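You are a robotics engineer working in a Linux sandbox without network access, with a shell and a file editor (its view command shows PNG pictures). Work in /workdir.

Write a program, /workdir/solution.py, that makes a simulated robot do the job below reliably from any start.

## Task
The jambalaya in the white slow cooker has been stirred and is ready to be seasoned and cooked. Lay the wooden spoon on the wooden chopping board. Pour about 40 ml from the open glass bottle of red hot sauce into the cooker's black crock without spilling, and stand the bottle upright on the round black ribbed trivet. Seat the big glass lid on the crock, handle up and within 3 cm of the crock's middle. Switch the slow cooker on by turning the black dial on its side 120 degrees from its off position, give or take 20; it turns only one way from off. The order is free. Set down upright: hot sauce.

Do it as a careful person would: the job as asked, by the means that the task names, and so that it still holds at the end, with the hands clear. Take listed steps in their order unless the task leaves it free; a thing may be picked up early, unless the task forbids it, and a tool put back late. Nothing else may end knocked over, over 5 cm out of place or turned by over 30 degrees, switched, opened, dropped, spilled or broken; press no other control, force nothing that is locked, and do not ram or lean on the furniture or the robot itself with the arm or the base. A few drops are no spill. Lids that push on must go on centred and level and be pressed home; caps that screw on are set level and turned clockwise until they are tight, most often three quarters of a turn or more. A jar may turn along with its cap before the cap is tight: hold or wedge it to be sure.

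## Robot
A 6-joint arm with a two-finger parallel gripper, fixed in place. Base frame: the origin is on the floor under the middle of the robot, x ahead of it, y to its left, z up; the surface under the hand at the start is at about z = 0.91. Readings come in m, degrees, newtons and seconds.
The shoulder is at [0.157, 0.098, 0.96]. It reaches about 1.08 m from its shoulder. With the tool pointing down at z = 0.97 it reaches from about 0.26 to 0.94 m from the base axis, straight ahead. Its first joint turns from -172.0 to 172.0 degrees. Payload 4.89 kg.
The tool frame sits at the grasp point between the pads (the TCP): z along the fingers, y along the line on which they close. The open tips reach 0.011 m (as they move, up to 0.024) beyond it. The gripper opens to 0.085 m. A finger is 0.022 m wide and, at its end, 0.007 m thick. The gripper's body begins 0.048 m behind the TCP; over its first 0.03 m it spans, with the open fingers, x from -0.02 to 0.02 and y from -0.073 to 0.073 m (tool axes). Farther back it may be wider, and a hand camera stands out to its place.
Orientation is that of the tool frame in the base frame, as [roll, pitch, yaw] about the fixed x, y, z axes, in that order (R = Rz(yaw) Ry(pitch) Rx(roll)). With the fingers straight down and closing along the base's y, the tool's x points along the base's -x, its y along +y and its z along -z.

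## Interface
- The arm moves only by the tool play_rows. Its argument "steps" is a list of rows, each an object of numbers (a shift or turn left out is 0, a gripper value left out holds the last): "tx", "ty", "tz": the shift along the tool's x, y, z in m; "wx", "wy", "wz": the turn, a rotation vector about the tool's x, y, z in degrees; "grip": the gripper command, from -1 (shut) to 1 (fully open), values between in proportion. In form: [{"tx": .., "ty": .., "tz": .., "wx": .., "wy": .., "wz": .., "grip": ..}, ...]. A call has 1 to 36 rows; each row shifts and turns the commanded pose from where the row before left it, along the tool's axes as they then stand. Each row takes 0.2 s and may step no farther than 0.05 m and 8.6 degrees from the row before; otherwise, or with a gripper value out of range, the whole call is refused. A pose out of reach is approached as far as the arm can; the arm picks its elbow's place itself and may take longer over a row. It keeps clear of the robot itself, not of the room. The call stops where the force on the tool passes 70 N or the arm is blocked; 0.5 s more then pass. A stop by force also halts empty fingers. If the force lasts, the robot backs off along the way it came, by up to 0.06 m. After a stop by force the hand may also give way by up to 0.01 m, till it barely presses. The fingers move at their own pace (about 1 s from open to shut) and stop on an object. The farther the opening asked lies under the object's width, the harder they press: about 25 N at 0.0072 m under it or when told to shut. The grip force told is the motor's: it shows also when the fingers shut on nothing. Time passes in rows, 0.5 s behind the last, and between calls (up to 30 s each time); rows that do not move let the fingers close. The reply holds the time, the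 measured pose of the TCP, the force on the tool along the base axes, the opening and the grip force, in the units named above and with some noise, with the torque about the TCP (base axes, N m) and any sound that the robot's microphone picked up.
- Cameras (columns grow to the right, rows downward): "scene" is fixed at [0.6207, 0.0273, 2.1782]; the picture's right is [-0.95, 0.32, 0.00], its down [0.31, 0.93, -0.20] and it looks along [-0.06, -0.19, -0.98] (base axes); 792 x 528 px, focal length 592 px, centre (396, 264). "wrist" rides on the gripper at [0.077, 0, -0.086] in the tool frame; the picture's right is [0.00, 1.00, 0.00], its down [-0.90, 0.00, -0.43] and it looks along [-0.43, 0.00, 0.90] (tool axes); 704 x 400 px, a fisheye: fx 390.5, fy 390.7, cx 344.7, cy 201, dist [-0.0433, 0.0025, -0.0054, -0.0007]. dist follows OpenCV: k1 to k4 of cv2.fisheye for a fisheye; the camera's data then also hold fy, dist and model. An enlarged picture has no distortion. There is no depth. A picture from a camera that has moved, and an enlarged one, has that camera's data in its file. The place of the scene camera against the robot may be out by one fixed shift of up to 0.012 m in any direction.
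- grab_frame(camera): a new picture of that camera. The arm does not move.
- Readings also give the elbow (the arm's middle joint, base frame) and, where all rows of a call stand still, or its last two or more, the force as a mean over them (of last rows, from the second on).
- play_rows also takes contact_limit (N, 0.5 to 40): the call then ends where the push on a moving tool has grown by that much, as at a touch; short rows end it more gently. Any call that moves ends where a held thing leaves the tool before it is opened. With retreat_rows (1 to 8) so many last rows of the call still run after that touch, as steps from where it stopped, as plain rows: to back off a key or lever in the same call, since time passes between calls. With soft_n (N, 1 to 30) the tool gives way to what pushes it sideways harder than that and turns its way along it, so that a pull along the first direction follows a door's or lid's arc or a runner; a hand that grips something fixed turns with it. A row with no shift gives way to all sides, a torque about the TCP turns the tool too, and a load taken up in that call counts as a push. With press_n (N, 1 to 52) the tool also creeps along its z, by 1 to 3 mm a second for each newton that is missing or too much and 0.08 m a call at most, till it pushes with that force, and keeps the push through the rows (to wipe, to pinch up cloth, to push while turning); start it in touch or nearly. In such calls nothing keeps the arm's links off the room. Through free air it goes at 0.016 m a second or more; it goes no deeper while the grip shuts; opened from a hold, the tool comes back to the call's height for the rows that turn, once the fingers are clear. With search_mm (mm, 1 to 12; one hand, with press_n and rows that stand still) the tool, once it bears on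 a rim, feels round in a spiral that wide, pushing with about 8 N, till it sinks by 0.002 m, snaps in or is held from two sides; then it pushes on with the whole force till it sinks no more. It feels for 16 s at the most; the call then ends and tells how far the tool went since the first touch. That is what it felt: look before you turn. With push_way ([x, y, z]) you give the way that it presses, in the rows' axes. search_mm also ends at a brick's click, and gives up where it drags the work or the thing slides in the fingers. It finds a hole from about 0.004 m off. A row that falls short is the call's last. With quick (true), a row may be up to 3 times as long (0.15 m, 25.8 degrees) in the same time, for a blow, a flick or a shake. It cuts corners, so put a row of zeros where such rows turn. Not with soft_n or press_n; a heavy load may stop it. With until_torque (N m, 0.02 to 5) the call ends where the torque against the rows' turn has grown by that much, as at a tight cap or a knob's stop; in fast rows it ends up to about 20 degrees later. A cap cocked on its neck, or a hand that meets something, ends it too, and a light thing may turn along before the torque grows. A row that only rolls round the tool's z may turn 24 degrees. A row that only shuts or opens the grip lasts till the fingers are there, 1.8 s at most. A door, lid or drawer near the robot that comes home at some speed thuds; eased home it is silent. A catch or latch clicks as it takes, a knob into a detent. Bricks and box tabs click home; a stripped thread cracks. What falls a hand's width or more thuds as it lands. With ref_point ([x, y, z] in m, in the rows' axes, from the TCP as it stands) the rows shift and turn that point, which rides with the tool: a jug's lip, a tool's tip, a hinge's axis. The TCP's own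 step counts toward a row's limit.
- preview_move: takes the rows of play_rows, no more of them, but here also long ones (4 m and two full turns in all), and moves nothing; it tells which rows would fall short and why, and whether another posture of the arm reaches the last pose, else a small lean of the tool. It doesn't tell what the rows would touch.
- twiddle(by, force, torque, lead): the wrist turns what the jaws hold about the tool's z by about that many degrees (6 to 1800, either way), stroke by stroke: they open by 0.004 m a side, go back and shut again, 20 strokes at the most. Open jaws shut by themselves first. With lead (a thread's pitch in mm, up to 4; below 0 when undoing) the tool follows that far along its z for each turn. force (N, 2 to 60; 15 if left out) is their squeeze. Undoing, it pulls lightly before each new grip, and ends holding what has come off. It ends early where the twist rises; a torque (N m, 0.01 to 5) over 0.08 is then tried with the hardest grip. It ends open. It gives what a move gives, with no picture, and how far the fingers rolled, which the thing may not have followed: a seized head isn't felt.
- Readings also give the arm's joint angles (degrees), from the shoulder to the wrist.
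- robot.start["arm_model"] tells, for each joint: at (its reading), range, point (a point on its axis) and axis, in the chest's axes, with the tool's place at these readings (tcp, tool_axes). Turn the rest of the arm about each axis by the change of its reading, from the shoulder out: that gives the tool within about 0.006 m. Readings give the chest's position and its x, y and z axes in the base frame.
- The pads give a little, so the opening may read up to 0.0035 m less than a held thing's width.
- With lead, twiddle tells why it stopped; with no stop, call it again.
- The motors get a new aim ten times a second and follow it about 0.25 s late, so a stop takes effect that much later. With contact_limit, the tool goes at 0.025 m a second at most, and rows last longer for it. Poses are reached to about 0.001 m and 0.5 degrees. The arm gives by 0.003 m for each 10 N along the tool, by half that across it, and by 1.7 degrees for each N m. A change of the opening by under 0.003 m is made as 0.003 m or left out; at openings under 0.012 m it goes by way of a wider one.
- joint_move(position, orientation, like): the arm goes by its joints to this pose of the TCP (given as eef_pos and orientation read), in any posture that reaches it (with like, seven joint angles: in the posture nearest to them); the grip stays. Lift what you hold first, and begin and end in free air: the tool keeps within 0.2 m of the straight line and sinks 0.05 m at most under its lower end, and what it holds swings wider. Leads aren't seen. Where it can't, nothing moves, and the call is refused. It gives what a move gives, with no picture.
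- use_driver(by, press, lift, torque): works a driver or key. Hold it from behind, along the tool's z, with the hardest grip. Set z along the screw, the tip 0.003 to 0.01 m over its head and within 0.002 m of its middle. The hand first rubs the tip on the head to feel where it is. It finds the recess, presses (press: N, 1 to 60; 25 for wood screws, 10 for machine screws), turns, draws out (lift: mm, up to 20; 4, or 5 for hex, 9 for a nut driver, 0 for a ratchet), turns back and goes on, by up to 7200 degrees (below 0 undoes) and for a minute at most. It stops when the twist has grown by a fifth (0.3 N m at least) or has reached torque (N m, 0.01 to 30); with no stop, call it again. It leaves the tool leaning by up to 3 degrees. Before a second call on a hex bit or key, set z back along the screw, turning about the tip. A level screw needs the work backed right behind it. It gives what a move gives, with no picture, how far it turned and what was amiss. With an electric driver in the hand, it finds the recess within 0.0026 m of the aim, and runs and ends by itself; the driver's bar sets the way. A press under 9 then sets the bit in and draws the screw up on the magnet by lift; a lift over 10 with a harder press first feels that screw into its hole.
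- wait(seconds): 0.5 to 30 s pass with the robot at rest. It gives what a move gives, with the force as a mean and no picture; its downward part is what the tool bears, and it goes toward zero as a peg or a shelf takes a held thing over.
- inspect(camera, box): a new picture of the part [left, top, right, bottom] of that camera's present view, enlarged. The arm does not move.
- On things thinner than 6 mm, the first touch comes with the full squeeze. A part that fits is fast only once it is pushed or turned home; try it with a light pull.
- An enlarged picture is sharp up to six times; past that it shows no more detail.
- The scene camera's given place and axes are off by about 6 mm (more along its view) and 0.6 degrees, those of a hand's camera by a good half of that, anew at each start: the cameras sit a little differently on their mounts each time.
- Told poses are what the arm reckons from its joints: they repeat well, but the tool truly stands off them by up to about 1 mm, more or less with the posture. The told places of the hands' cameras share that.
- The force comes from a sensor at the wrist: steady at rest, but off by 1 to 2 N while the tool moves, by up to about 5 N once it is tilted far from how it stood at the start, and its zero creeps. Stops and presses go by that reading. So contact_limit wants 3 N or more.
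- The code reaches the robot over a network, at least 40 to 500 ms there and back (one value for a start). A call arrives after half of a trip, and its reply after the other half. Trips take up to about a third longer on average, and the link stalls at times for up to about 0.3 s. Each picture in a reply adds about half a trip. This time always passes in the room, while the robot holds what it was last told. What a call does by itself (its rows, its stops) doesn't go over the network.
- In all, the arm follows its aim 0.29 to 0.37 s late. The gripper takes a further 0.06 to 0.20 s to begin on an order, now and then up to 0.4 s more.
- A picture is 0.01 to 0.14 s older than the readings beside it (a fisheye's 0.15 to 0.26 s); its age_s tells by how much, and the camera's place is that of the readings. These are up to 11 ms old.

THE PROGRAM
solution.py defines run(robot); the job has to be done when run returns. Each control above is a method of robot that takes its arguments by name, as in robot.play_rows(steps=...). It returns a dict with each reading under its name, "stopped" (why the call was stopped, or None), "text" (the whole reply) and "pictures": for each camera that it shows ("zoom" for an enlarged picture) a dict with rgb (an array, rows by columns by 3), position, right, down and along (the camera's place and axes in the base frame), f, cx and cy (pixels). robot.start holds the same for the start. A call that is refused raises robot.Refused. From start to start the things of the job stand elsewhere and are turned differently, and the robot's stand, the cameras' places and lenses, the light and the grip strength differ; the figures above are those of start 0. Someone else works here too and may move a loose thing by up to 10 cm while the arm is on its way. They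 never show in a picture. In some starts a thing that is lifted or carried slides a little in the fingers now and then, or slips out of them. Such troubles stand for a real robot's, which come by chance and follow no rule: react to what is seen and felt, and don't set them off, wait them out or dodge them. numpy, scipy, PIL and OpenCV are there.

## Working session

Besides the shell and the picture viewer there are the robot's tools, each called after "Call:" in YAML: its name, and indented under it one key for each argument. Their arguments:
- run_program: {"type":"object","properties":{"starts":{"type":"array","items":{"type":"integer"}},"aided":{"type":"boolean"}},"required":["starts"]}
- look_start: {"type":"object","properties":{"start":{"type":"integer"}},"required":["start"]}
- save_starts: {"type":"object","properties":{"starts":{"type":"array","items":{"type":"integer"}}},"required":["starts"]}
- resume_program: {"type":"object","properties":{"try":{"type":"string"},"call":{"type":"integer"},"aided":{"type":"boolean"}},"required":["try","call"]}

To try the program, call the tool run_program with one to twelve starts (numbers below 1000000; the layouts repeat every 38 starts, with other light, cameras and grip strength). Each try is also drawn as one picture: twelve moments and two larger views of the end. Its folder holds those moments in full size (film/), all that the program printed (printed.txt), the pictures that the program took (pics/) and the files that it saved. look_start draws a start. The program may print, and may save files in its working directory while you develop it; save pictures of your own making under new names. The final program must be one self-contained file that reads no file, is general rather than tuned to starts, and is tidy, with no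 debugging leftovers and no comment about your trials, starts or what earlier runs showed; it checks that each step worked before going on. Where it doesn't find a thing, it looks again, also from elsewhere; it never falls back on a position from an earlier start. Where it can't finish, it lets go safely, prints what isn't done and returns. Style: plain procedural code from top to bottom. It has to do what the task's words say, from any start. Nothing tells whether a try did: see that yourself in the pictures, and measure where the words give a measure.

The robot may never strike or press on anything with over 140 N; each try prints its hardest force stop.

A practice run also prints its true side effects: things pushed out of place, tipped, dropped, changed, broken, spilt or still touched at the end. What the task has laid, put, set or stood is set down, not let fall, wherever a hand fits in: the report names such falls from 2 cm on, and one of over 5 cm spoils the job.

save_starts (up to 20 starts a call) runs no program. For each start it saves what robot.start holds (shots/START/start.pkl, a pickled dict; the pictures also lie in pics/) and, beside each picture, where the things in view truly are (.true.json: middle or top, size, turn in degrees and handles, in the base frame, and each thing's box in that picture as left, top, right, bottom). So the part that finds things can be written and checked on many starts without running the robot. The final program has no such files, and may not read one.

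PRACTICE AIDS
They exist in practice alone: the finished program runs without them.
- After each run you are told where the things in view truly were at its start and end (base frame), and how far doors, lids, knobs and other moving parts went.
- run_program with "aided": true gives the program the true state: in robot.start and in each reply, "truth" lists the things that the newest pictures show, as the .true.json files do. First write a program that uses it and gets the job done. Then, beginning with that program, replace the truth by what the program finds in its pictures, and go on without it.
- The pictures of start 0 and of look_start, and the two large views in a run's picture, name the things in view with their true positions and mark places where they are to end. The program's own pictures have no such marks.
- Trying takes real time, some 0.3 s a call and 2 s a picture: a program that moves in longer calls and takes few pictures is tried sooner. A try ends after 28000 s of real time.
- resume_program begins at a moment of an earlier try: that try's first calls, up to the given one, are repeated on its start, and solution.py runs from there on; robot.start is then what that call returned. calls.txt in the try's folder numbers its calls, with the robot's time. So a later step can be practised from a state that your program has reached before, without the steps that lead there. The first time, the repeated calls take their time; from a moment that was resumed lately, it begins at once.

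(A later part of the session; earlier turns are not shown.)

View /workdir/view/scene20.png

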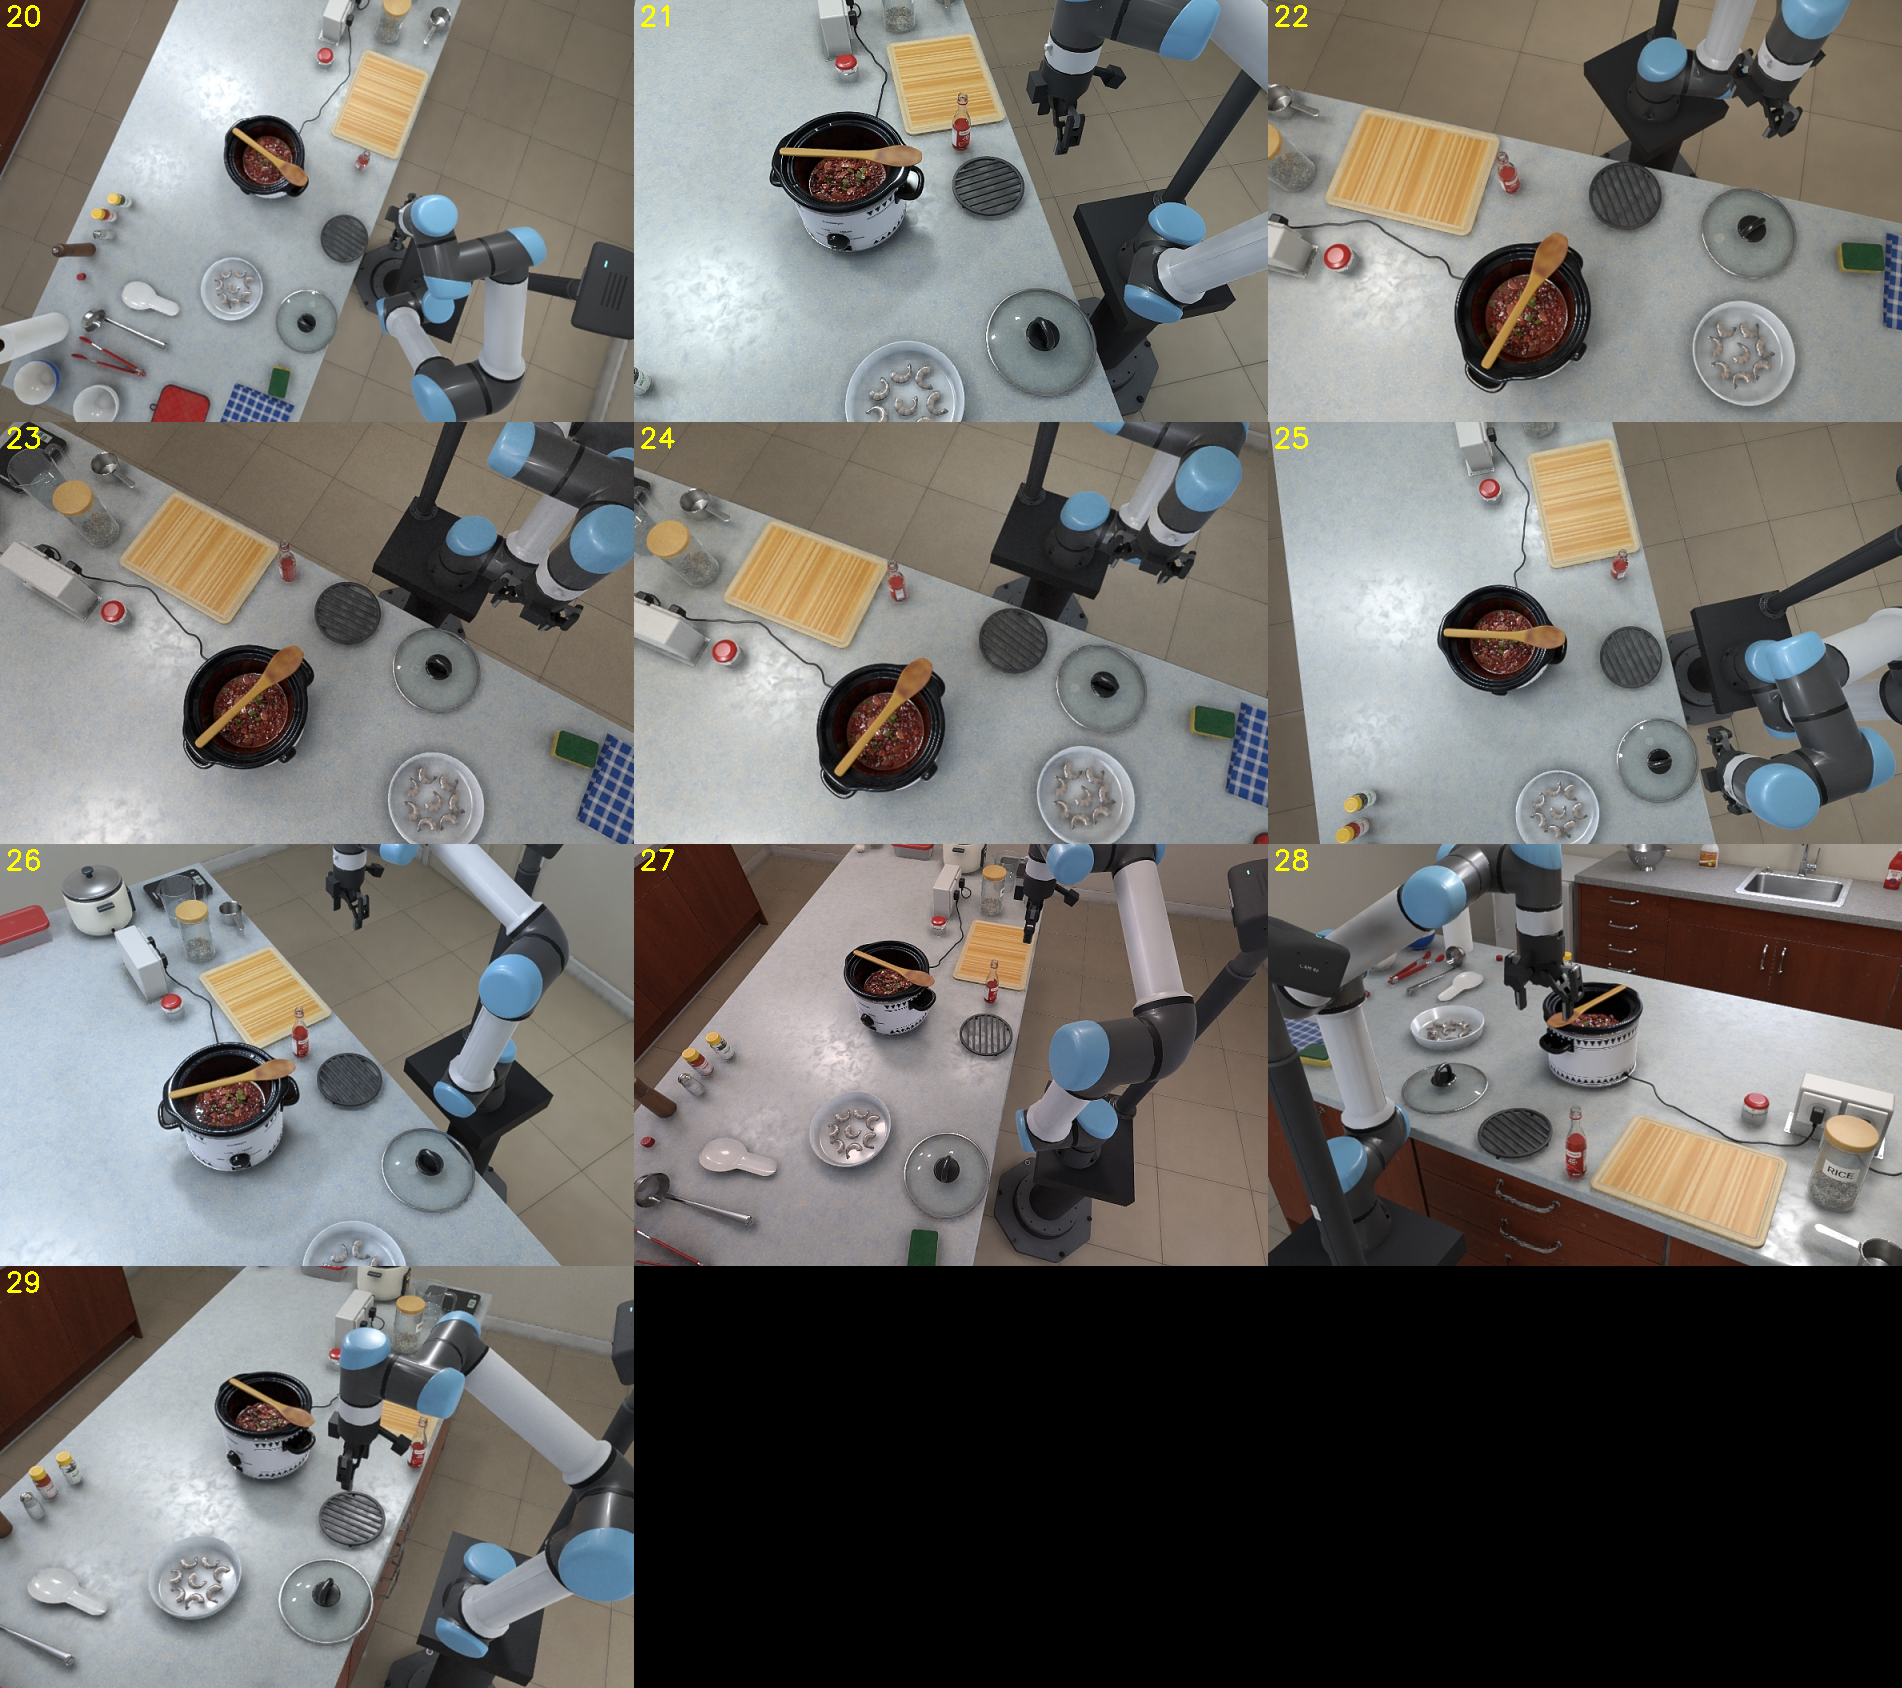

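View /workdir/view/wrist0.png

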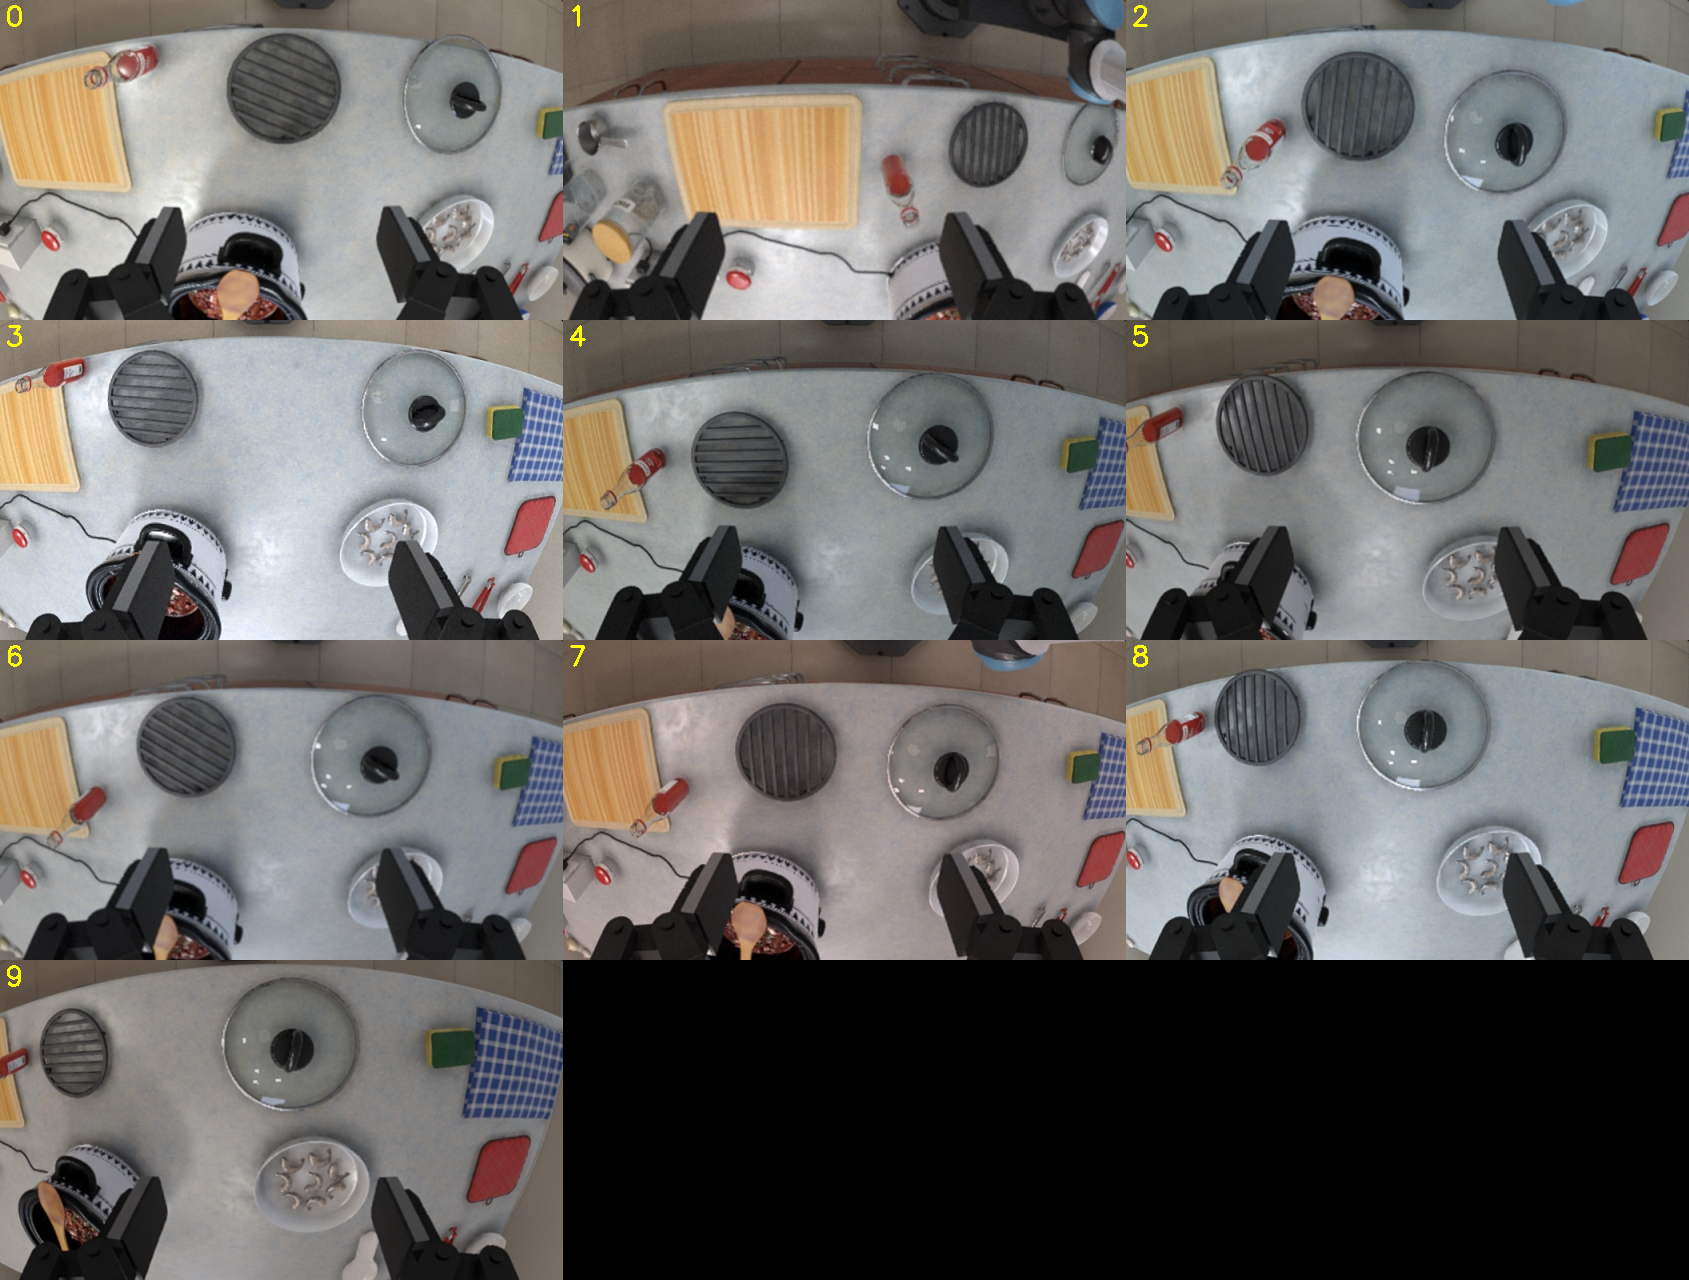

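```bash
cd /workdir; cat > solution.py <<'E'
import numpy as np, cv2, pickle
def run(robot):
    print([m for m in dir(robot) if not m.startswith('_')])
    T={t['name']:t for t in robot.start['truth']}
    for n in ['heat dial','hot sauce bottle','glass lid','stoneware crock','trivet']:
        b=T[n]['box']; cx,cy=(b[0]+b[2])/2,(b[1]+b[3])/2; w=max(b[2]-b[0],(b[3]-b[1])*1.5,110)*0.6
        r=robot.inspect(camera='scene',box=[int(cx-w),int(cy-w/1.5),int(cx+w),int(cy+w/1.5)])
        print(n,r.keys(),{k:(v if k!='rgb' else v.shape) for k,v in r['pictures']['zoom'].items()})
    print(r['text'])
    for i in range(4):
        r=robot.wait(seconds=2); print(r['text'])
    r=robot.play_rows(steps=[{'tz':-0.02}]*3+[{}]*3); print(r['text'], r['pictures'].keys(), r.keys())
    r=robot.grab_frame(camera='wrist'); print(r['text'], r['pictures'].keys())
    r=robot.preview_move(steps=[{'tx':-1.0}]); print(r)
    r=robot.joint_move(position=[0.5,0,1.4],orientation=[180,0,180]); print(r['text'])
E
```

```text
(no output)
```

Call:
run_program:
  starts: [17]
  aided: true

```text
start 17: the program crashed; ended at 0 s after 0 calls; force stops 0; side effects: none; picture: runs/003_start17/film.png
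truly, at the start (base frame, m): bamboo spoon middle [0.73, -0.2, 1.113], turned 165.0 degrees; chopping board top [0.45, -0.59, 0.92], turned -93.0 degrees; hot sauce bottle middle [0.32, -0.287, 1.001], turned -177.0 degrees; stoneware crock middle [0.75, -0.2, 1.043], turned 161.0 degrees; trivet top [0.391, -0.097, 0.928], turned 45.0 degrees; glass lid middle [0.43, 0.194, 0.949], turned 84.0 degrees; crock rim top [0.75, -0.2, 1.097], turned -90.0 degrees; heat dial middle [0.793, -0.074, 0.978], turned to 0.0 degrees (shut 0.0, open 180.0)
truly, at the end (base frame, m): bamboo spoon middle [0.73, -0.2, 1.113], turned 165.0 degrees; chopping board top [0.45, -0.59, 0.92], turned -93.0 degrees; hot sauce bottle middle [0.32, -0.287, 1.001], turned -177.0 degrees; stoneware crock middle [0.75, -0.2, 1.043], turned 161.0 degrees; trivet top [0.391, -0.097, 0.928], turned 45.0 degrees; glass lid middle [0.43, 0.194, 0.949], turned 84.0 degrees; crock rim top [0.75, -0.2, 1.097], turned -90.0 degrees; heat dial middle [0.793, -0.074, 0.978], turned to 0.0 degrees (shut 0.0, open 180.0)
truly, parts that move: heat dial turns from 0 (shut) to 180 (open) degrees: 0 at the start, 0 to 0 on the way, 0 at the end
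['Refused', 'start']
Traceback (most recent call last):
  File "solution.py", line 6, in run
    b=T[n]['box']; cx,cy=(b[0]+b[2])/2,(b[1]+b[3])/2; w=max(b[2]-b[0],(b[3]-b[1])*1.5,110)*0.6
      ~~~~^^^^^^^
KeyError: 'box'
```

```bash
cd /workdir; python3 - <<'E'
import json
T=json.load(open('shots/17/pics/000_scene.true.json'))['things']
B={t['name']:t['box'] for t in T if 'box' in t}
print(B)
s=open('solution.py').read()
s=s.replace("T={t['name']:t for t in robot.start['truth']}","print(robot.start['truth']); T="+repr({k:{'box':v} for k,v in B.items()}))
open('solution.py','w').write(s)
E
```

```text
{'bamboo spoon': [158, 241, 360, 320], 'hot sauce bottle': [396, 169, 419, 256], 'stoneware crock': [145, 236, 357, 364], 'glass lid': [519, 343, 674, 458], 'heat dial': [280, 396, 315, 428]}
```

Call:
run_program:
  starts: [17]
  aided: true

```text
start 17: the program crashed; ended at 1 s after 4 calls; force stops 0; side effects: none; picture: runs/004_start17/film.png
truly, at the start (base frame, m): bamboo spoon middle [0.73, -0.2, 1.113], turned 165.0 degrees; chopping board top [0.45, -0.59, 0.92], turned -93.0 degrees; hot sauce bottle middle [0.32, -0.287, 1.001], turned -177.0 degrees; stoneware crock middle [0.75, -0.2, 1.043], turned 161.0 degrees; trivet top [0.391, -0.097, 0.928], turned 45.0 degrees; glass lid middle [0.43, 0.194, 0.949], turned 84.0 degrees; crock rim top [0.75, -0.2, 1.097], turned -90.0 degrees; heat dial middle [0.793, -0.074, 0.978], turned to 0.0 degrees (shut 0.0, open 180.0)
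truly, at the end (base frame, m): bamboo spoon middle [0.73, -0.2, 1.113], turned 165.0 degrees; chopping board top [0.45, -0.59, 0.92], turned -93.0 degrees; hot sauce bottle middle [0.32, -0.287, 1.001], turned -177.0 degrees; stoneware crock middle [0.75, -0.2, 1.043], turned 161.0 degrees; trivet top [0.391, -0.097, 0.928], turned 45.0 degrees; glass lid middle [0.43, 0.194, 0.949], turned 84.0 degrees; crock rim top [0.75, -0.2, 1.097], turned -90.0 degrees; heat dial middle [0.793, -0.074, 0.978], turned to 0.0 degrees (shut 0.0, open 180.0)
truly, parts that move: heat dial turns from 0 (shut) to 180 (open) degrees: 0 at the start, 0 to 0 on the way, 0 at the end
55, 1.103], [0.882, -0.246, 1.103]]}, {'name': 'trivet', 'top': [0.391, -0.097, 0.928], 'size': [0.122, 0.122], 'yaw': 45.0}, {'name': 'glass lid', 'centre': [0.43, 0.194, 0.949], 'size': [0.23, 0.23, 0.078], 'yaw': 84.0, 'tilt': 0, 'foot_top_z': [0.91, 0.988], 'handles': [[0.43, 0.194, 0.98]]}, {'name': 'crock rim', 'top': [0.75, -0.2, 1.097], 'size': [0.024, 0.024], 'yaw': -90.0}, {'name': 'heat dial', 'centre': [0.793, -0.074, 0.978], 'handles': [[0.795, -0.07, 0.978]], 'moves': 'turns', 'axis': [-0.33, -0.95, 0.0], 'pivot': [0.791, -0.081, 0.978], 'now': 0.0, 'shut_open': [0.0, 180.0]}]
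heat dial dict_keys(['stopped', 'text', '6.00 times; it has an f, cx and cy of its own', 'truth', 'pictures']) {'position': array([1.1477, 0.4168, 1.6627]), 'right': array([-0.6641,  0.7477,  0.    ]), 'down': array([ 0.4361,  0.3874, -0.8122]), 'along': array([-0.6073, -0.5394, -0.5833]), 'f': 3786.0, 'cx': 990.0, 'cy': -624.0, 'age_s': 0.022, 'rgb': (528, 792, 3)}
hot sauce bottle dict_keys(['stopped', 'text', '5.08 times; it has an f, cx and cy of its own', 'truth', 'pictures']) {'position': array([1.1477, 0.4168, 1.6627]), 'right': array([-0.6641,  0.7477,  0.    ]), 'down': array([ 0.4361,  0.3874, -0.8122]), 'along': array([-0.6073, -0.5394, -0.5833]), 'f': 3203.6, 'cx': 340.2, 'cy': 528.0, 'age_s': 0.032, 'rgb': (528, 792, 3)}
glass lid dict_keys(['stopped', 'text', '3.83 times; it has an f, cx and cy of its own', 'truth', 'pictures']) {'position': array([1.1477, 0.4168, 1.6627]), 'right': array([-0.6641,  0.7477,  0.    ]), 'down': array([ 0.4361,  0.3874, -0.8122]), 'along': array([-0.6073, -0.5394, -0.5833]), 'f': 2414.3, 'cx': -371.1, 'cy': -256.3, 'age_s': 0.042, 'rgb': (528, 792, 3)}
stoneware crock dict_keys(['stopped', 'text', '3.11 times; it has an f, cx and cy of its own', 'truth', 'pictures']) {'position': array([1.1477, 0.4168, 1.6627]), 'right': array([-0.6641,  0.7477,  0.    ]), 'down': array([ 0.4361,  0.3874, -0.8122]), 'along': array([-0.6073, -0.5394, -0.5833]), 'f': 1959.8, 'cx': 847.9, 'cy': 153.7, 'age_s': 0.018, 'rgb': (528, 792, 3)}
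Traceback (most recent call last):
  File "solution.py", line 6, in run
    b=T[n]['box']; cx,cy=(b[0]+b[2])/2,(b[1]+b[3])/2; w=max(b[2]-b[0],(b[3]-b[1])*1.5,110)*0.6
      ~^^^
KeyError: 'trivet'
```

```bash
cd /workdir; ls -R runs/004_start17; sed -i "s/,'trivet'\]:/]:/; s/print(robot.start\['truth'\]); //; s/for n in \[.*\]:/for n in []:/" solution.py; cat > dev/mont.py <<'E'
import sys,cv2,numpy as np
# usage: mont.py out cols scale files...
out,cols,sc=sys.argv[1],int(sys.argv[2]),float(sys.argv[3])
ims=[]
for f in sys.argv[4:]:
    im=cv2.imread(f); im=cv2.resize(im,None,fx=sc,fy=sc,interpolation=cv2.INTER_AREA)
    cv2.putText(im,f.split('/')[-1][:-4],(4,16),0,0.5,(0,255,255),1); ims.append(im)
H=max(i.shape[0] for i in ims);W=max(i.shape[1] for i in ims)
ims=[cv2.copyMakeBorder(i,0,H-i.shape[0],0,W-i.shape[1],cv2.BORDER_CONSTANT) for i in ims]
while len(ims)%cols: ims.append(ims[0]*0)
cv2.imwrite(out,np.vstack([np.hstack(ims[i:i+cols]) for i in range(0,len(ims),cols)]))
E
python3 dev/mont.py view/a.png 2 1 runs/004_start17/pics/*zoom*.png
```

```text
runs/004_start17:
calls.txt
film
film.png
pics
printed.txt
solution.py

runs/004_start17/film:
00_0s.png
01_0s.png
02_0s.png
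03_0s.png
04_0s.png
05_0s.png
06_1s.png
07_1s.png
08_1s.png
09_1s.png
10_1s.png
11_1s.png

runs/004_start17/pics:
000_scene.json
000_scene.png
000_wrist.json
000_wrist.png
001_zoom.json
001_zoom.png
002_zoom.json
002_zoom.png
003_zoom.json
003_zoom.png
004_zoom.json
004_zoom.png
```

View /workdir/view/a.png

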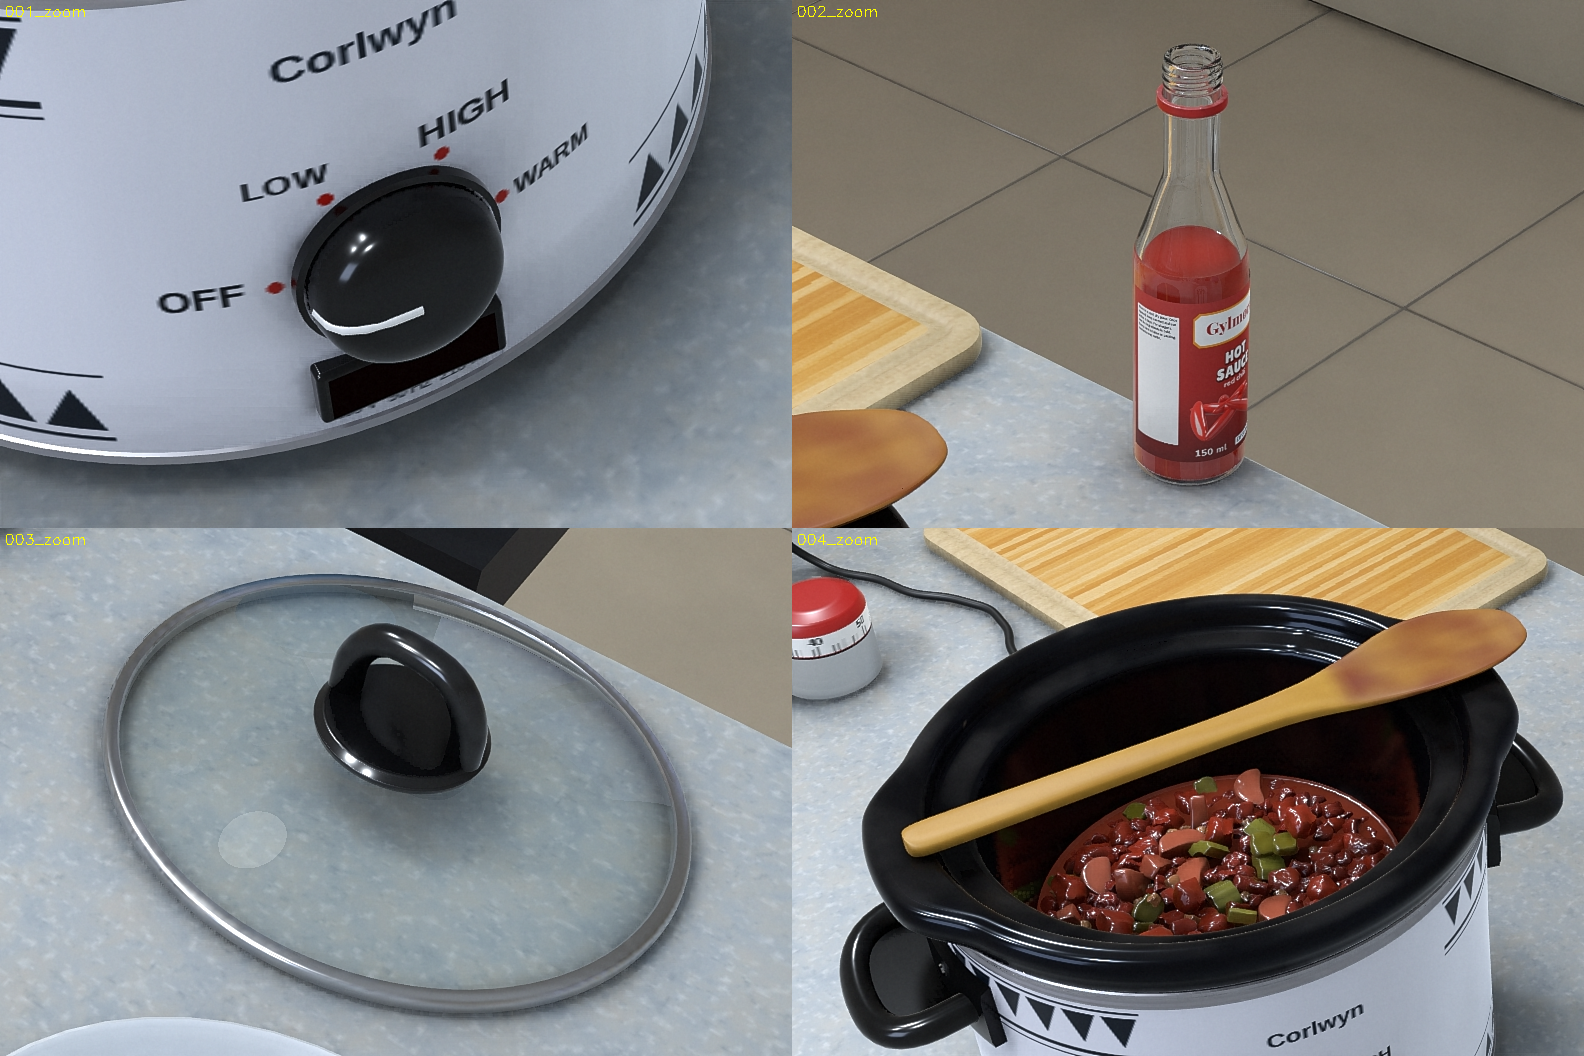

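Call:
run_program:
  starts: [17]

```text
start 17: the program crashed; ended at 0 s after 0 calls; force stops 0; side effects: none; picture: runs/005_start17/film.png
truly, at the start (base frame, m): bamboo spoon middle [0.73, -0.2, 1.113], turned 165.0 degrees; chopping board top [0.45, -0.59, 0.92], turned -93.0 degrees; hot sauce bottle middle [0.32, -0.287, 1.001], turned -177.0 degrees; stoneware crock middle [0.75, -0.2, 1.043], turned 161.0 degrees; trivet top [0.391, -0.097, 0.928], turned 45.0 degrees; glass lid middle [0.43, 0.194, 0.949], turned 84.0 degrees; crock rim top [0.75, -0.2, 1.097], turned -90.0 degrees; heat dial middle [0.793, -0.074, 0.978], turned to 0.0 degrees (shut 0.0, open 180.0)
truly, at the end (base frame, m): bamboo spoon middle [0.73, -0.2, 1.113], turned 165.0 degrees; chopping board top [0.45, -0.59, 0.92], turned -93.0 degrees; hot sauce bottle middle [0.32, -0.287, 1.001], turned -177.0 degrees; stoneware crock middle [0.75, -0.2, 1.043], turned 161.0 degrees; trivet top [0.391, -0.097, 0.928], turned 45.0 degrees; glass lid middle [0.43, 0.194, 0.949], turned 84.0 degrees; crock rim top [0.75, -0.2, 1.097], turned -90.0 degrees; heat dial middle [0.793, -0.074, 0.978], turned to 0.0 degrees (shut 0.0, open 180.0)
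truly, parts that move: heat dial turns from 0 (shut) to 180 (open) degrees: 0 at the start, 0 to 0 on the way, 0 at the end
['Refused', 'start']
Traceback (most recent call last):
  File "solution.py", line 9, in run
    print(r['text'])
          ^
UnboundLocalError: cannot access local variable 'r' where it is not associated with a value
```

```bash
cd /workdir; cat > solution.py <<'E'
import numpy as np, cv2, pickle
def run(robot):
    for i in range(3):
        r=robot.wait(seconds=2); print(r['text'])
    r=robot.play_rows(steps=[{'tz':-0.02}]*3+[{}]*3); print(r['text'], r['pictures'].keys(), r.keys())
    r=robot.grab_frame(camera='wrist'); print(r['text'], r['pictures'].keys())
    r=robot.preview_move(steps=[{'tx':-1.0}]); print(r['text'])
    r=robot.joint_move(position=[0.5,0,1.4],orientation=[180,0,180]); print(r['text'])
    r=robot.inspect(camera='wrist',box=[200,100,500,300]); print(r['text'],r['pictures']['zoom']['rgb'].shape)
E
```

```text
(no output)
```

Call:
run_program:
  starts: [17]
  aided: true

```text
start 17: the program ran to its end; ended at 12 s after 8 calls; force stops 0; side effects: none; picture: runs/006_start17/film.png
truly, at the start (base frame, m): bamboo spoon middle [0.73, -0.2, 1.113], turned 165.0 degrees; chopping board top [0.45, -0.59, 0.92], turned -93.0 degrees; hot sauce bottle middle [0.32, -0.287, 1.001], turned -177.0 degrees; stoneware crock middle [0.75, -0.2, 1.043], turned 161.0 degrees; trivet top [0.391, -0.097, 0.928], turned 45.0 degrees; glass lid middle [0.43, 0.194, 0.949], turned 84.0 degrees; crock rim top [0.75, -0.2, 1.097], turned -90.0 degrees; heat dial middle [0.793, -0.074, 0.978], turned to 0.0 degrees (shut 0.0, open 180.0)
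truly, at the end (base frame, m): bamboo spoon middle [0.73, -0.2, 1.113], turned 165.0 degrees; chopping board top [0.45, -0.59, 0.92], turned -93.0 degrees; hot sauce bottle middle [0.32, -0.287, 1.001], turned -177.0 degrees; stoneware crock middle [0.75, -0.2, 1.043], turned 161.0 degrees; trivet top [0.391, -0.097, 0.928], turned 45.0 degrees; glass lid middle [0.43, 0.194, 0.949], turned 84.0 degrees; crock rim top [0.75, -0.2, 1.097], turned -90.0 degrees; heat dial middle [0.793, -0.074, 0.978], turned to 0.0 degrees (shut 0.0, open 180.0)
truly, parts that move: heat dial turns from 0 (shut) to 180 (open) degrees: 0 at the start, 0 to 0 on the way, 0 at the end
pos: [0.2973, -0.3695, 1.3067]
orientation: [180.0, 0.0, 179.9]
ft_force: [-0.2, 0.2, 0.0]
mean force: [0.01, 0.0, -0.01]
moment: [-0.03, -0.02, 0.0]
opening: 0.0851
gripper_force: 0.0
joint angles: [-75.1, -5.1, 0.0, 70.1, 65.1, 90.0, -75.0]
elbow: [0.0569, 0.038, 1.3832]
chest position: [-0.0001, 0.0, 0.96]
chest axes: [[1.0, 0.0, 0.0], [0.0, 1.0, 0.0], [0.0, 0.0, 1.0]]
time_s: 5.3
eef_pos: [0.2973, -0.3695, 1.3067]
orientation: [180.0, 0.0, 179.9]
ft_force: [-0.2, 0.1, -0.1]
mean force: [0.0, -0.01, 0.0]
moment: [-0.02, -0.03, 0.0]
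opening: 0.0851
gripper_force: 0.0
joint angles: [-75.1, -5.1, 0.0, 70.1, 65.1, 90.0, -75.0]
elbow: [0.0569, 0.038, 1.3832]
chest position: [-0.0001, 0.0, 0.96]
chest axes: [[1.0, 0.0, 0.0], [0.0, 1.0, 0.0], [0.0, 0.0, 1.0]]
time_s: 7.9
eef_pos: [0.2973, -0.3695, 1.3067]
orientation: [180.0, 0.0, 179.9]
ft_force: [-0.2, -0.1, 0.0]
mean force: [-0.01, 0.0, -0.03]
moment: [0.01, -0.03, -0.01]
opening: 0.0851
gripper_force: 0.1
joint angles: [-75.1, -5.1, 0.0, 70.1, 65.1, 90.0, -75.0]
elbow: [0.0569, 0.038, 1.3832]
chest position: [-0.0001, 0.0, 0.96]
chest axes: [[1.0, 0.0, 0.0], [0.0, 1.0, 0.0], [0.0, 0.0, 1.0]]
time_s: 9.8
eef_pos: [0.2972, -0.3692, 1.3668]
orientation: [180.0, 0.0, 179.9]
ft_force: [0.3, -0.1, -0.5]
mean force: [-0.05, 0.11, -0.03]
moment: [0.02, 0.04, -0.01]
opening: 0.0851
gripper_force: 0.1
joint angles: [-75.1, -0.5, 0.0, 55.7, 55.2, 90.0, -75.0]
elbow: [0.0659, 0.0059, 1.3851]
joints allow a turn about the tool's z of: [250.0, -100.0]
chest position: [-0.0001, 0.0, 0.96]
chest axes: [[1.0, 0.0, 0.0], [0.0, 1.0, 0.0], [0.0, 0.0, 1.0]] dict_keys([]) dict_keys(['stopped', 'text', 'time_s', 'eef_pos', 'orientation', 'ft_force', 'mean force', 'moment', 'opening', 'gripper_force', 'joint angles', 'elbow', "joints allow a turn about the tool's z of", 'chest position', 'chest axes', 'truth', 'pictures'])
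taken dict_keys(['wrist'])
would fall short: row 1 (row 1: joint 3 at its end (1 is at the shoulder); short by 0.747 m and 0.0 degrees; no clear posture reaches the last pose from here)
time_s: 12.2
eef_pos: [0.4998, 0.0004, 1.3998]
orientation: [-179.8, 0.0, 179.9]
ft_force: [0.8, 0.4, -0.6]
moment: [-0.05, 0.12, -0.02]
opening: 0.0851
gripper_force: 0.1
joint angles: [-17.6, 3.1, 0.0, 45.8, 49.0, 90.2, -17.5]
elbow: [0.084, -0.0001, 1.3839]
chest position: [-0.0001, 0.0001, 0.96]
chest axes: [[1.0, 0.0002, 0.0], [-0.0002, 1.0, 0.0], [0.0, 0.0, 1.0]]
2.15 times; it has an f, cx and cy of its own (704, 704, 3)
```

```bash
cd /workdir; cat runs/006*/printed.txt; cat runs/006*/calls.txt; ls runs/006*/pics
```

```text
time_s: 2.6
eef_pos: [0.2973, -0.3695, 1.3067]
orientation: [180.0, 0.0, 179.9]
ft_force: [-0.2, 0.2, 0.0]
mean force: [0.01, 0.0, -0.01]
moment: [-0.03, -0.02, 0.0]
opening: 0.0851
gripper_force: 0.0
joint angles: [-75.1, -5.1, 0.0, 70.1, 65.1, 90.0, -75.0]
elbow: [0.0569, 0.038, 1.3832]
chest position: [-0.0001, 0.0, 0.96]
chest axes: [[1.0, 0.0, 0.0], [0.0, 1.0, 0.0], [0.0, 0.0, 1.0]]
time_s: 5.3
eef_pos: [0.2973, -0.3695, 1.3067]
orientation: [180.0, 0.0, 179.9]
ft_force: [-0.2, 0.1, -0.1]
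mean force: [0.0, -0.01, 0.0]
moment: [-0.02, -0.03, 0.0]
opening: 0.0851
gripper_force: 0.0
joint angles: [-75.1, -5.1, 0.0, 70.1, 65.1, 90.0, -75.0]
elbow: [0.0569, 0.038, 1.3832]
chest position: [-0.0001, 0.0, 0.96]
chest axes: [[1.0, 0.0, 0.0], [0.0, 1.0, 0.0], [0.0, 0.0, 1.0]]
time_s: 7.9
eef_pos: [0.2973, -0.3695, 1.3067]
orientation: [180.0, 0.0, 179.9]
ft_force: [-0.2, -0.1, 0.0]
mean force: [-0.01, 0.0, -0.03]
moment: [0.01, -0.03, -0.01]
opening: 0.0851
gripper_force: 0.1
joint angles: [-75.1, -5.1, 0.0, 70.1, 65.1, 90.0, -75.0]
elbow: [0.0569, 0.038, 1.3832]
chest position: [-0.0001, 0.0, 0.96]
chest axes: [[1.0, 0.0, 0.0], [0.0, 1.0, 0.0], [0.0, 0.0, 1.0]]
time_s: 9.8
eef_pos: [0.2972, -0.3692, 1.3668]
orientation: [180.0, 0.0, 179.9]
ft_force: [0.3, -0.1, -0.5]
mean force: [-0.05, 0.11, -0.03]
moment: [0.02, 0.04, -0.01]
opening: 0.0851
gripper_force: 0.1
joint angles: [-75.1, -0.5, 0.0, 55.7, 55.2, 90.0, -75.0]
elbow: [0.0659, 0.0059, 1.3851]
joints allow a turn about the tool's z of: [250.0, -100.0]
chest position: [-0.0001, 0.0, 0.96]
chest axes: [[1.0, 0.0, 0.0], [0.0, 1.0, 0.0], [0.0, 0.0, 1.0]] dict_keys([]) dict_keys(['stopped', 'text', 'time_s', 'eef_pos', 'orientation', 'ft_force', 'mean force', 'moment', 'opening', 'gripper_force', 'joint angles', 'elbow', "joints allow a turn about the tool's z of", 'chest position', 'chest axes', 'truth', 'pictures'])
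taken dict_keys(['wrist'])
would fall short: row 1 (row 1: joint 3 at its end (1 is at the shoulder); short by 0.747 m and 0.0 degrees; no clear posture reaches the last pose from here)
time_s: 12.2
eef_pos: [0.4998, 0.0004, 1.3998]
orientation: [-179.8, 0.0, 179.9]
ft_force: [0.8, 0.4, -0.6]
moment: [-0.05, 0.12, -0.02]
opening: 0.0851
gripper_force: 0.1
joint angles: [-17.6, 3.1, 0.0, 45.8, 49.0, 90.2, -17.5]
elbow: [0.084, -0.0001, 1.3839]
chest position: [-0.0001, 0.0001, 0.96]
chest axes: [[1.0, 0.0002, 0.0], [-0.0002, 1.0, 0.0], [0.0, 0.0, 1.0]]
2.15 times; it has an f, cx and cy of its own (704, 704, 3)
1 2.6 s wait
2 5.3 s wait
3 7.9 s wait
4 9.8 s play_rows
5 10.0 s grab_frame
6 10.2 s preview_move
7 12.2 s joint_move
8 12.4 s inspect
000_scene.json
000_scene.png
000_wrist.json
000_wrist.png
006_wrist.json
006_wrist.png
010_zoom.json
010_zoom.png
```

```bash
cd /workdir; cat > dev/kin.py <<'E'
import numpy as np, cv2, pickle
from scipy.spatial.transform import Rotation as Rot
UP=np.array([0,0,1.0])
def unit(v): return np.asarray(v,float)/np.linalg.norm(v)
def turn(axis,deg): return Rot.from_rotvec(unit(axis)*np.radians(deg)).as_matrix()
def heading(deg): return np.array([np.cos(np.radians(deg)),np.sin(np.radians(deg)),0])
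BASE=np.array([0.06,0,0.96]); L1,L2,D4,D5,D6=0.425,0.392,0.134,0.1,0.2421
LIM=np.array([[-170,170],[-95,112],[2,164],[-66,273],[-170,170],[-175,175]])
def fk(q):
    a=np.radians(q); r=heading(q[0]); t=np.cross(UP,r)
    d=lambda x: np.sin(x)*r+np.cos(x)*UP
    E=BASE+L1*d(a[1]); W1=E+L2*d(a[1]+a[2]); W2=W1+D4*t
    ph=a[1]+a[2]-a[3]+np.pi/2; u=d(ph); v=d(ph+np.pi/2)
    W3=W2+D5*u; z=v*np.sin(a[4])+t*np.cos(a[4])
    x=turn(z,q[5])@(-u); R=np.column_stack([x,np.cross(z,x),z])
    return W3+D6*z,R,(E,W1,W2,W3,t)
def ik(p,R,flip=1):
    z=R[:,2]; W3=p-D6*z-BASE; h=np.hypot(W3[0],W3[1])
    if h<=D4: return None
    q1=np.degrees(np.arctan2(W3[1],W3[0])-np.arcsin(D4/h)); r=heading(q1); t=np.cross(UP,r)
    q5=flip*np.arccos(np.clip(z@t,-1,1)); v=(z-t*np.cos(q5))/np.sin(q5)
    u=np.cross(v,t); W=W3-D5*u; a,b=W@r,W[2]
    c=(a*a+b*b-L1*L1-L2*L2)/(2*L1*L2)
    if abs(c)>1: return None
    q3=np.arccos(c); q2=np.arctan2(a,b)-np.arctan2(L2*np.sin(q3),L1+L2*c)
    q4=np.degrees(q2+q3+np.pi/2-np.arctan2(u@r,u[2])); q4=(q4+76)%360-76
    q6=np.arctan2(np.cross(-u,R[:,0])@z,-u@R[:,0])
    return np.array([q1,np.degrees(q2),np.degrees(q3),q4,np.degrees(q5),np.degrees(q6)])
def pose(r): return np.array(r['eef_pos']),Rot.from_euler('xyz',r['orientation'],degrees=True).as_matrix()
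def joints(r): return np.delete(r['joint angles'],2)
def frame(z,x):
    z=unit(z); x=unit(x-(x@z)*z); return np.column_stack([x,np.cross(z,x),z])
def rows(poses):
    out=[]
    for (p0,R0),(p1,R1) in zip(poses,poses[1:]):
        t=R0.T@(p1-p0); w=np.degrees(Rot.from_matrix(R0.T@R1).as_rotvec())
        out.append(dict(zip(['tx','ty','tz','wx','wy','wz'],map(float,[*t,*w]))))
    return out
def line(a,b,step=0.03,deg=6):
    w=Rot.from_matrix(b[1]@a[1].T).as_rotvec()
    n=int(max(1,np.ceil(np.linalg.norm(b[0]-a[0])/step),np.ceil(np.degrees(np.linalg.norm(w))/deg)))
    return [(a[0]+(b[0]-a[0])*k/n,Rot.from_rotvec(w*k/n).as_matrix()@a[1]) for k in range(1,n+1)]
class Arm:
    def __init__(s,robot): s.robot=robot; s.r=robot.start; s.cmd=pose(s.r)
    def play(s,poses,still=0,**kw):
        R=rows([s.cmd]+poses)+[{}]*still
        for i in range(0,len(R),36):
            s.r=s.robot.play_rows(steps=R[i:i+36],**kw)
            if s.r['stopped']: print('STOP',s.r['stopped']); s.cmd=pose(s.r); return s.r
        s.cmd=poses[-1]; return s.r
    def go(s,p,R=None,step=0.03,deg=6,**kw):
        return s.play(line(s.cmd,(np.array(p,float),s.cmd[1] if R is None else R),step,deg),**kw)
    def grip(s,w):
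        s.r=s.robot.play_rows(steps=[{'grip':float(np.clip(w/0.085*2-1,-1,1))},{}]); return s.r
    def jmove(s,p,R,flip=1):
        q=ik(p,R,flip)
        s.r=s.robot.joint_move(position=list(map(float,p)),orientation=list(map(float,Rot.from_matrix(R).as_euler('xyz',degrees=True))),like=list(map(float,np.insert(q,2,0))))
        s.cmd=(np.array(p),R); return s.r
    def err(s):
        p,R=pose(s.r); return np.round((p-s.cmd[0])*1000,1),np.round(np.degrees(Rot.from_matrix(R@s.cmd[1].T).as_rotvec()),2)
    def wait(s,t):
        s.r=s.robot.wait(seconds=t); return s.r
def truth(r):
    T={}
    for t in r['truth']: T.setdefault(t['name'],{}).update(t)
    return T
E
cat > dev/mk.sh <<'E'
#!/bin/bash
cat /workdir/dev/kin.py "$@" > /workdir/solution.py
E
chmod +x dev/mk.sh
python3 - <<'E'
import sys; sys.path.insert(0,'dev')
from kin import *
for s in range(0,40,8):
    d=pickle.load(open(f'shots/{s}/start.pkl','rb'))
    q=np.delete(d['arm_model']['at'],2); p,R,_=fk(q); P,RR=pose(d)
    print((p-P).round(4),np.degrees(Rot.from_matrix(R@RR.T).as_rotvec()).round(2),(ik(P,RR)-q).round(2))
E
cat > dev/e1.py <<'E'
def run(robot):
    A=Arm(robot); p0,R0=A.cmd
    for i in range(12):
        r=A.wait(10); print(r['time_s'],r['mean force'])
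    p=np.array([0.5,-0.1,1.35])
    R1=turn([1,0,0],50)@R0
    A.go(p,R1); print(A.err(),joints(A.r),ik(*A.cmd).round(1))
    for k in range(4):
        for i in range(3):
            r=A.wait(3); print(r['time_s'],r['mean force'],A.err())
        A.go(p,turn([0,1,0],30)@R1); r=A.wait(3); print('  tilt',r['time_s'],r['mean force'],A.err())
        A.go(p,R1)
E
dev/mk.sh dev/e1.py
```

```text
[ 0.0001  0.0002 -0.    ] [-0.04  0.04  0.03] [-0.08 -0.01  0.   -0.01 -0.06 -0.05]
[ 0.0002  0.     -0.    ] [ 0.03 -0.    0.05] [ 0.01 -0.02  0.01 -0.01  0.03  0.06]
[0.0002 0.     0.    ] [0.04 0.03 0.03] [-0.05 -0.05  0.06  0.05 -0.02 -0.02]
[-0.0001 -0.      0.0002] [ 0.    0.01 -0.01] [ 0.01 -0.01  0.04  0.04  0.   -0.  ]
[ 0.0002  0.     -0.0003] [ 0.01  0.   -0.  ] [-0.02  0.01 -0.06 -0.04  0.01 -0.02]
```

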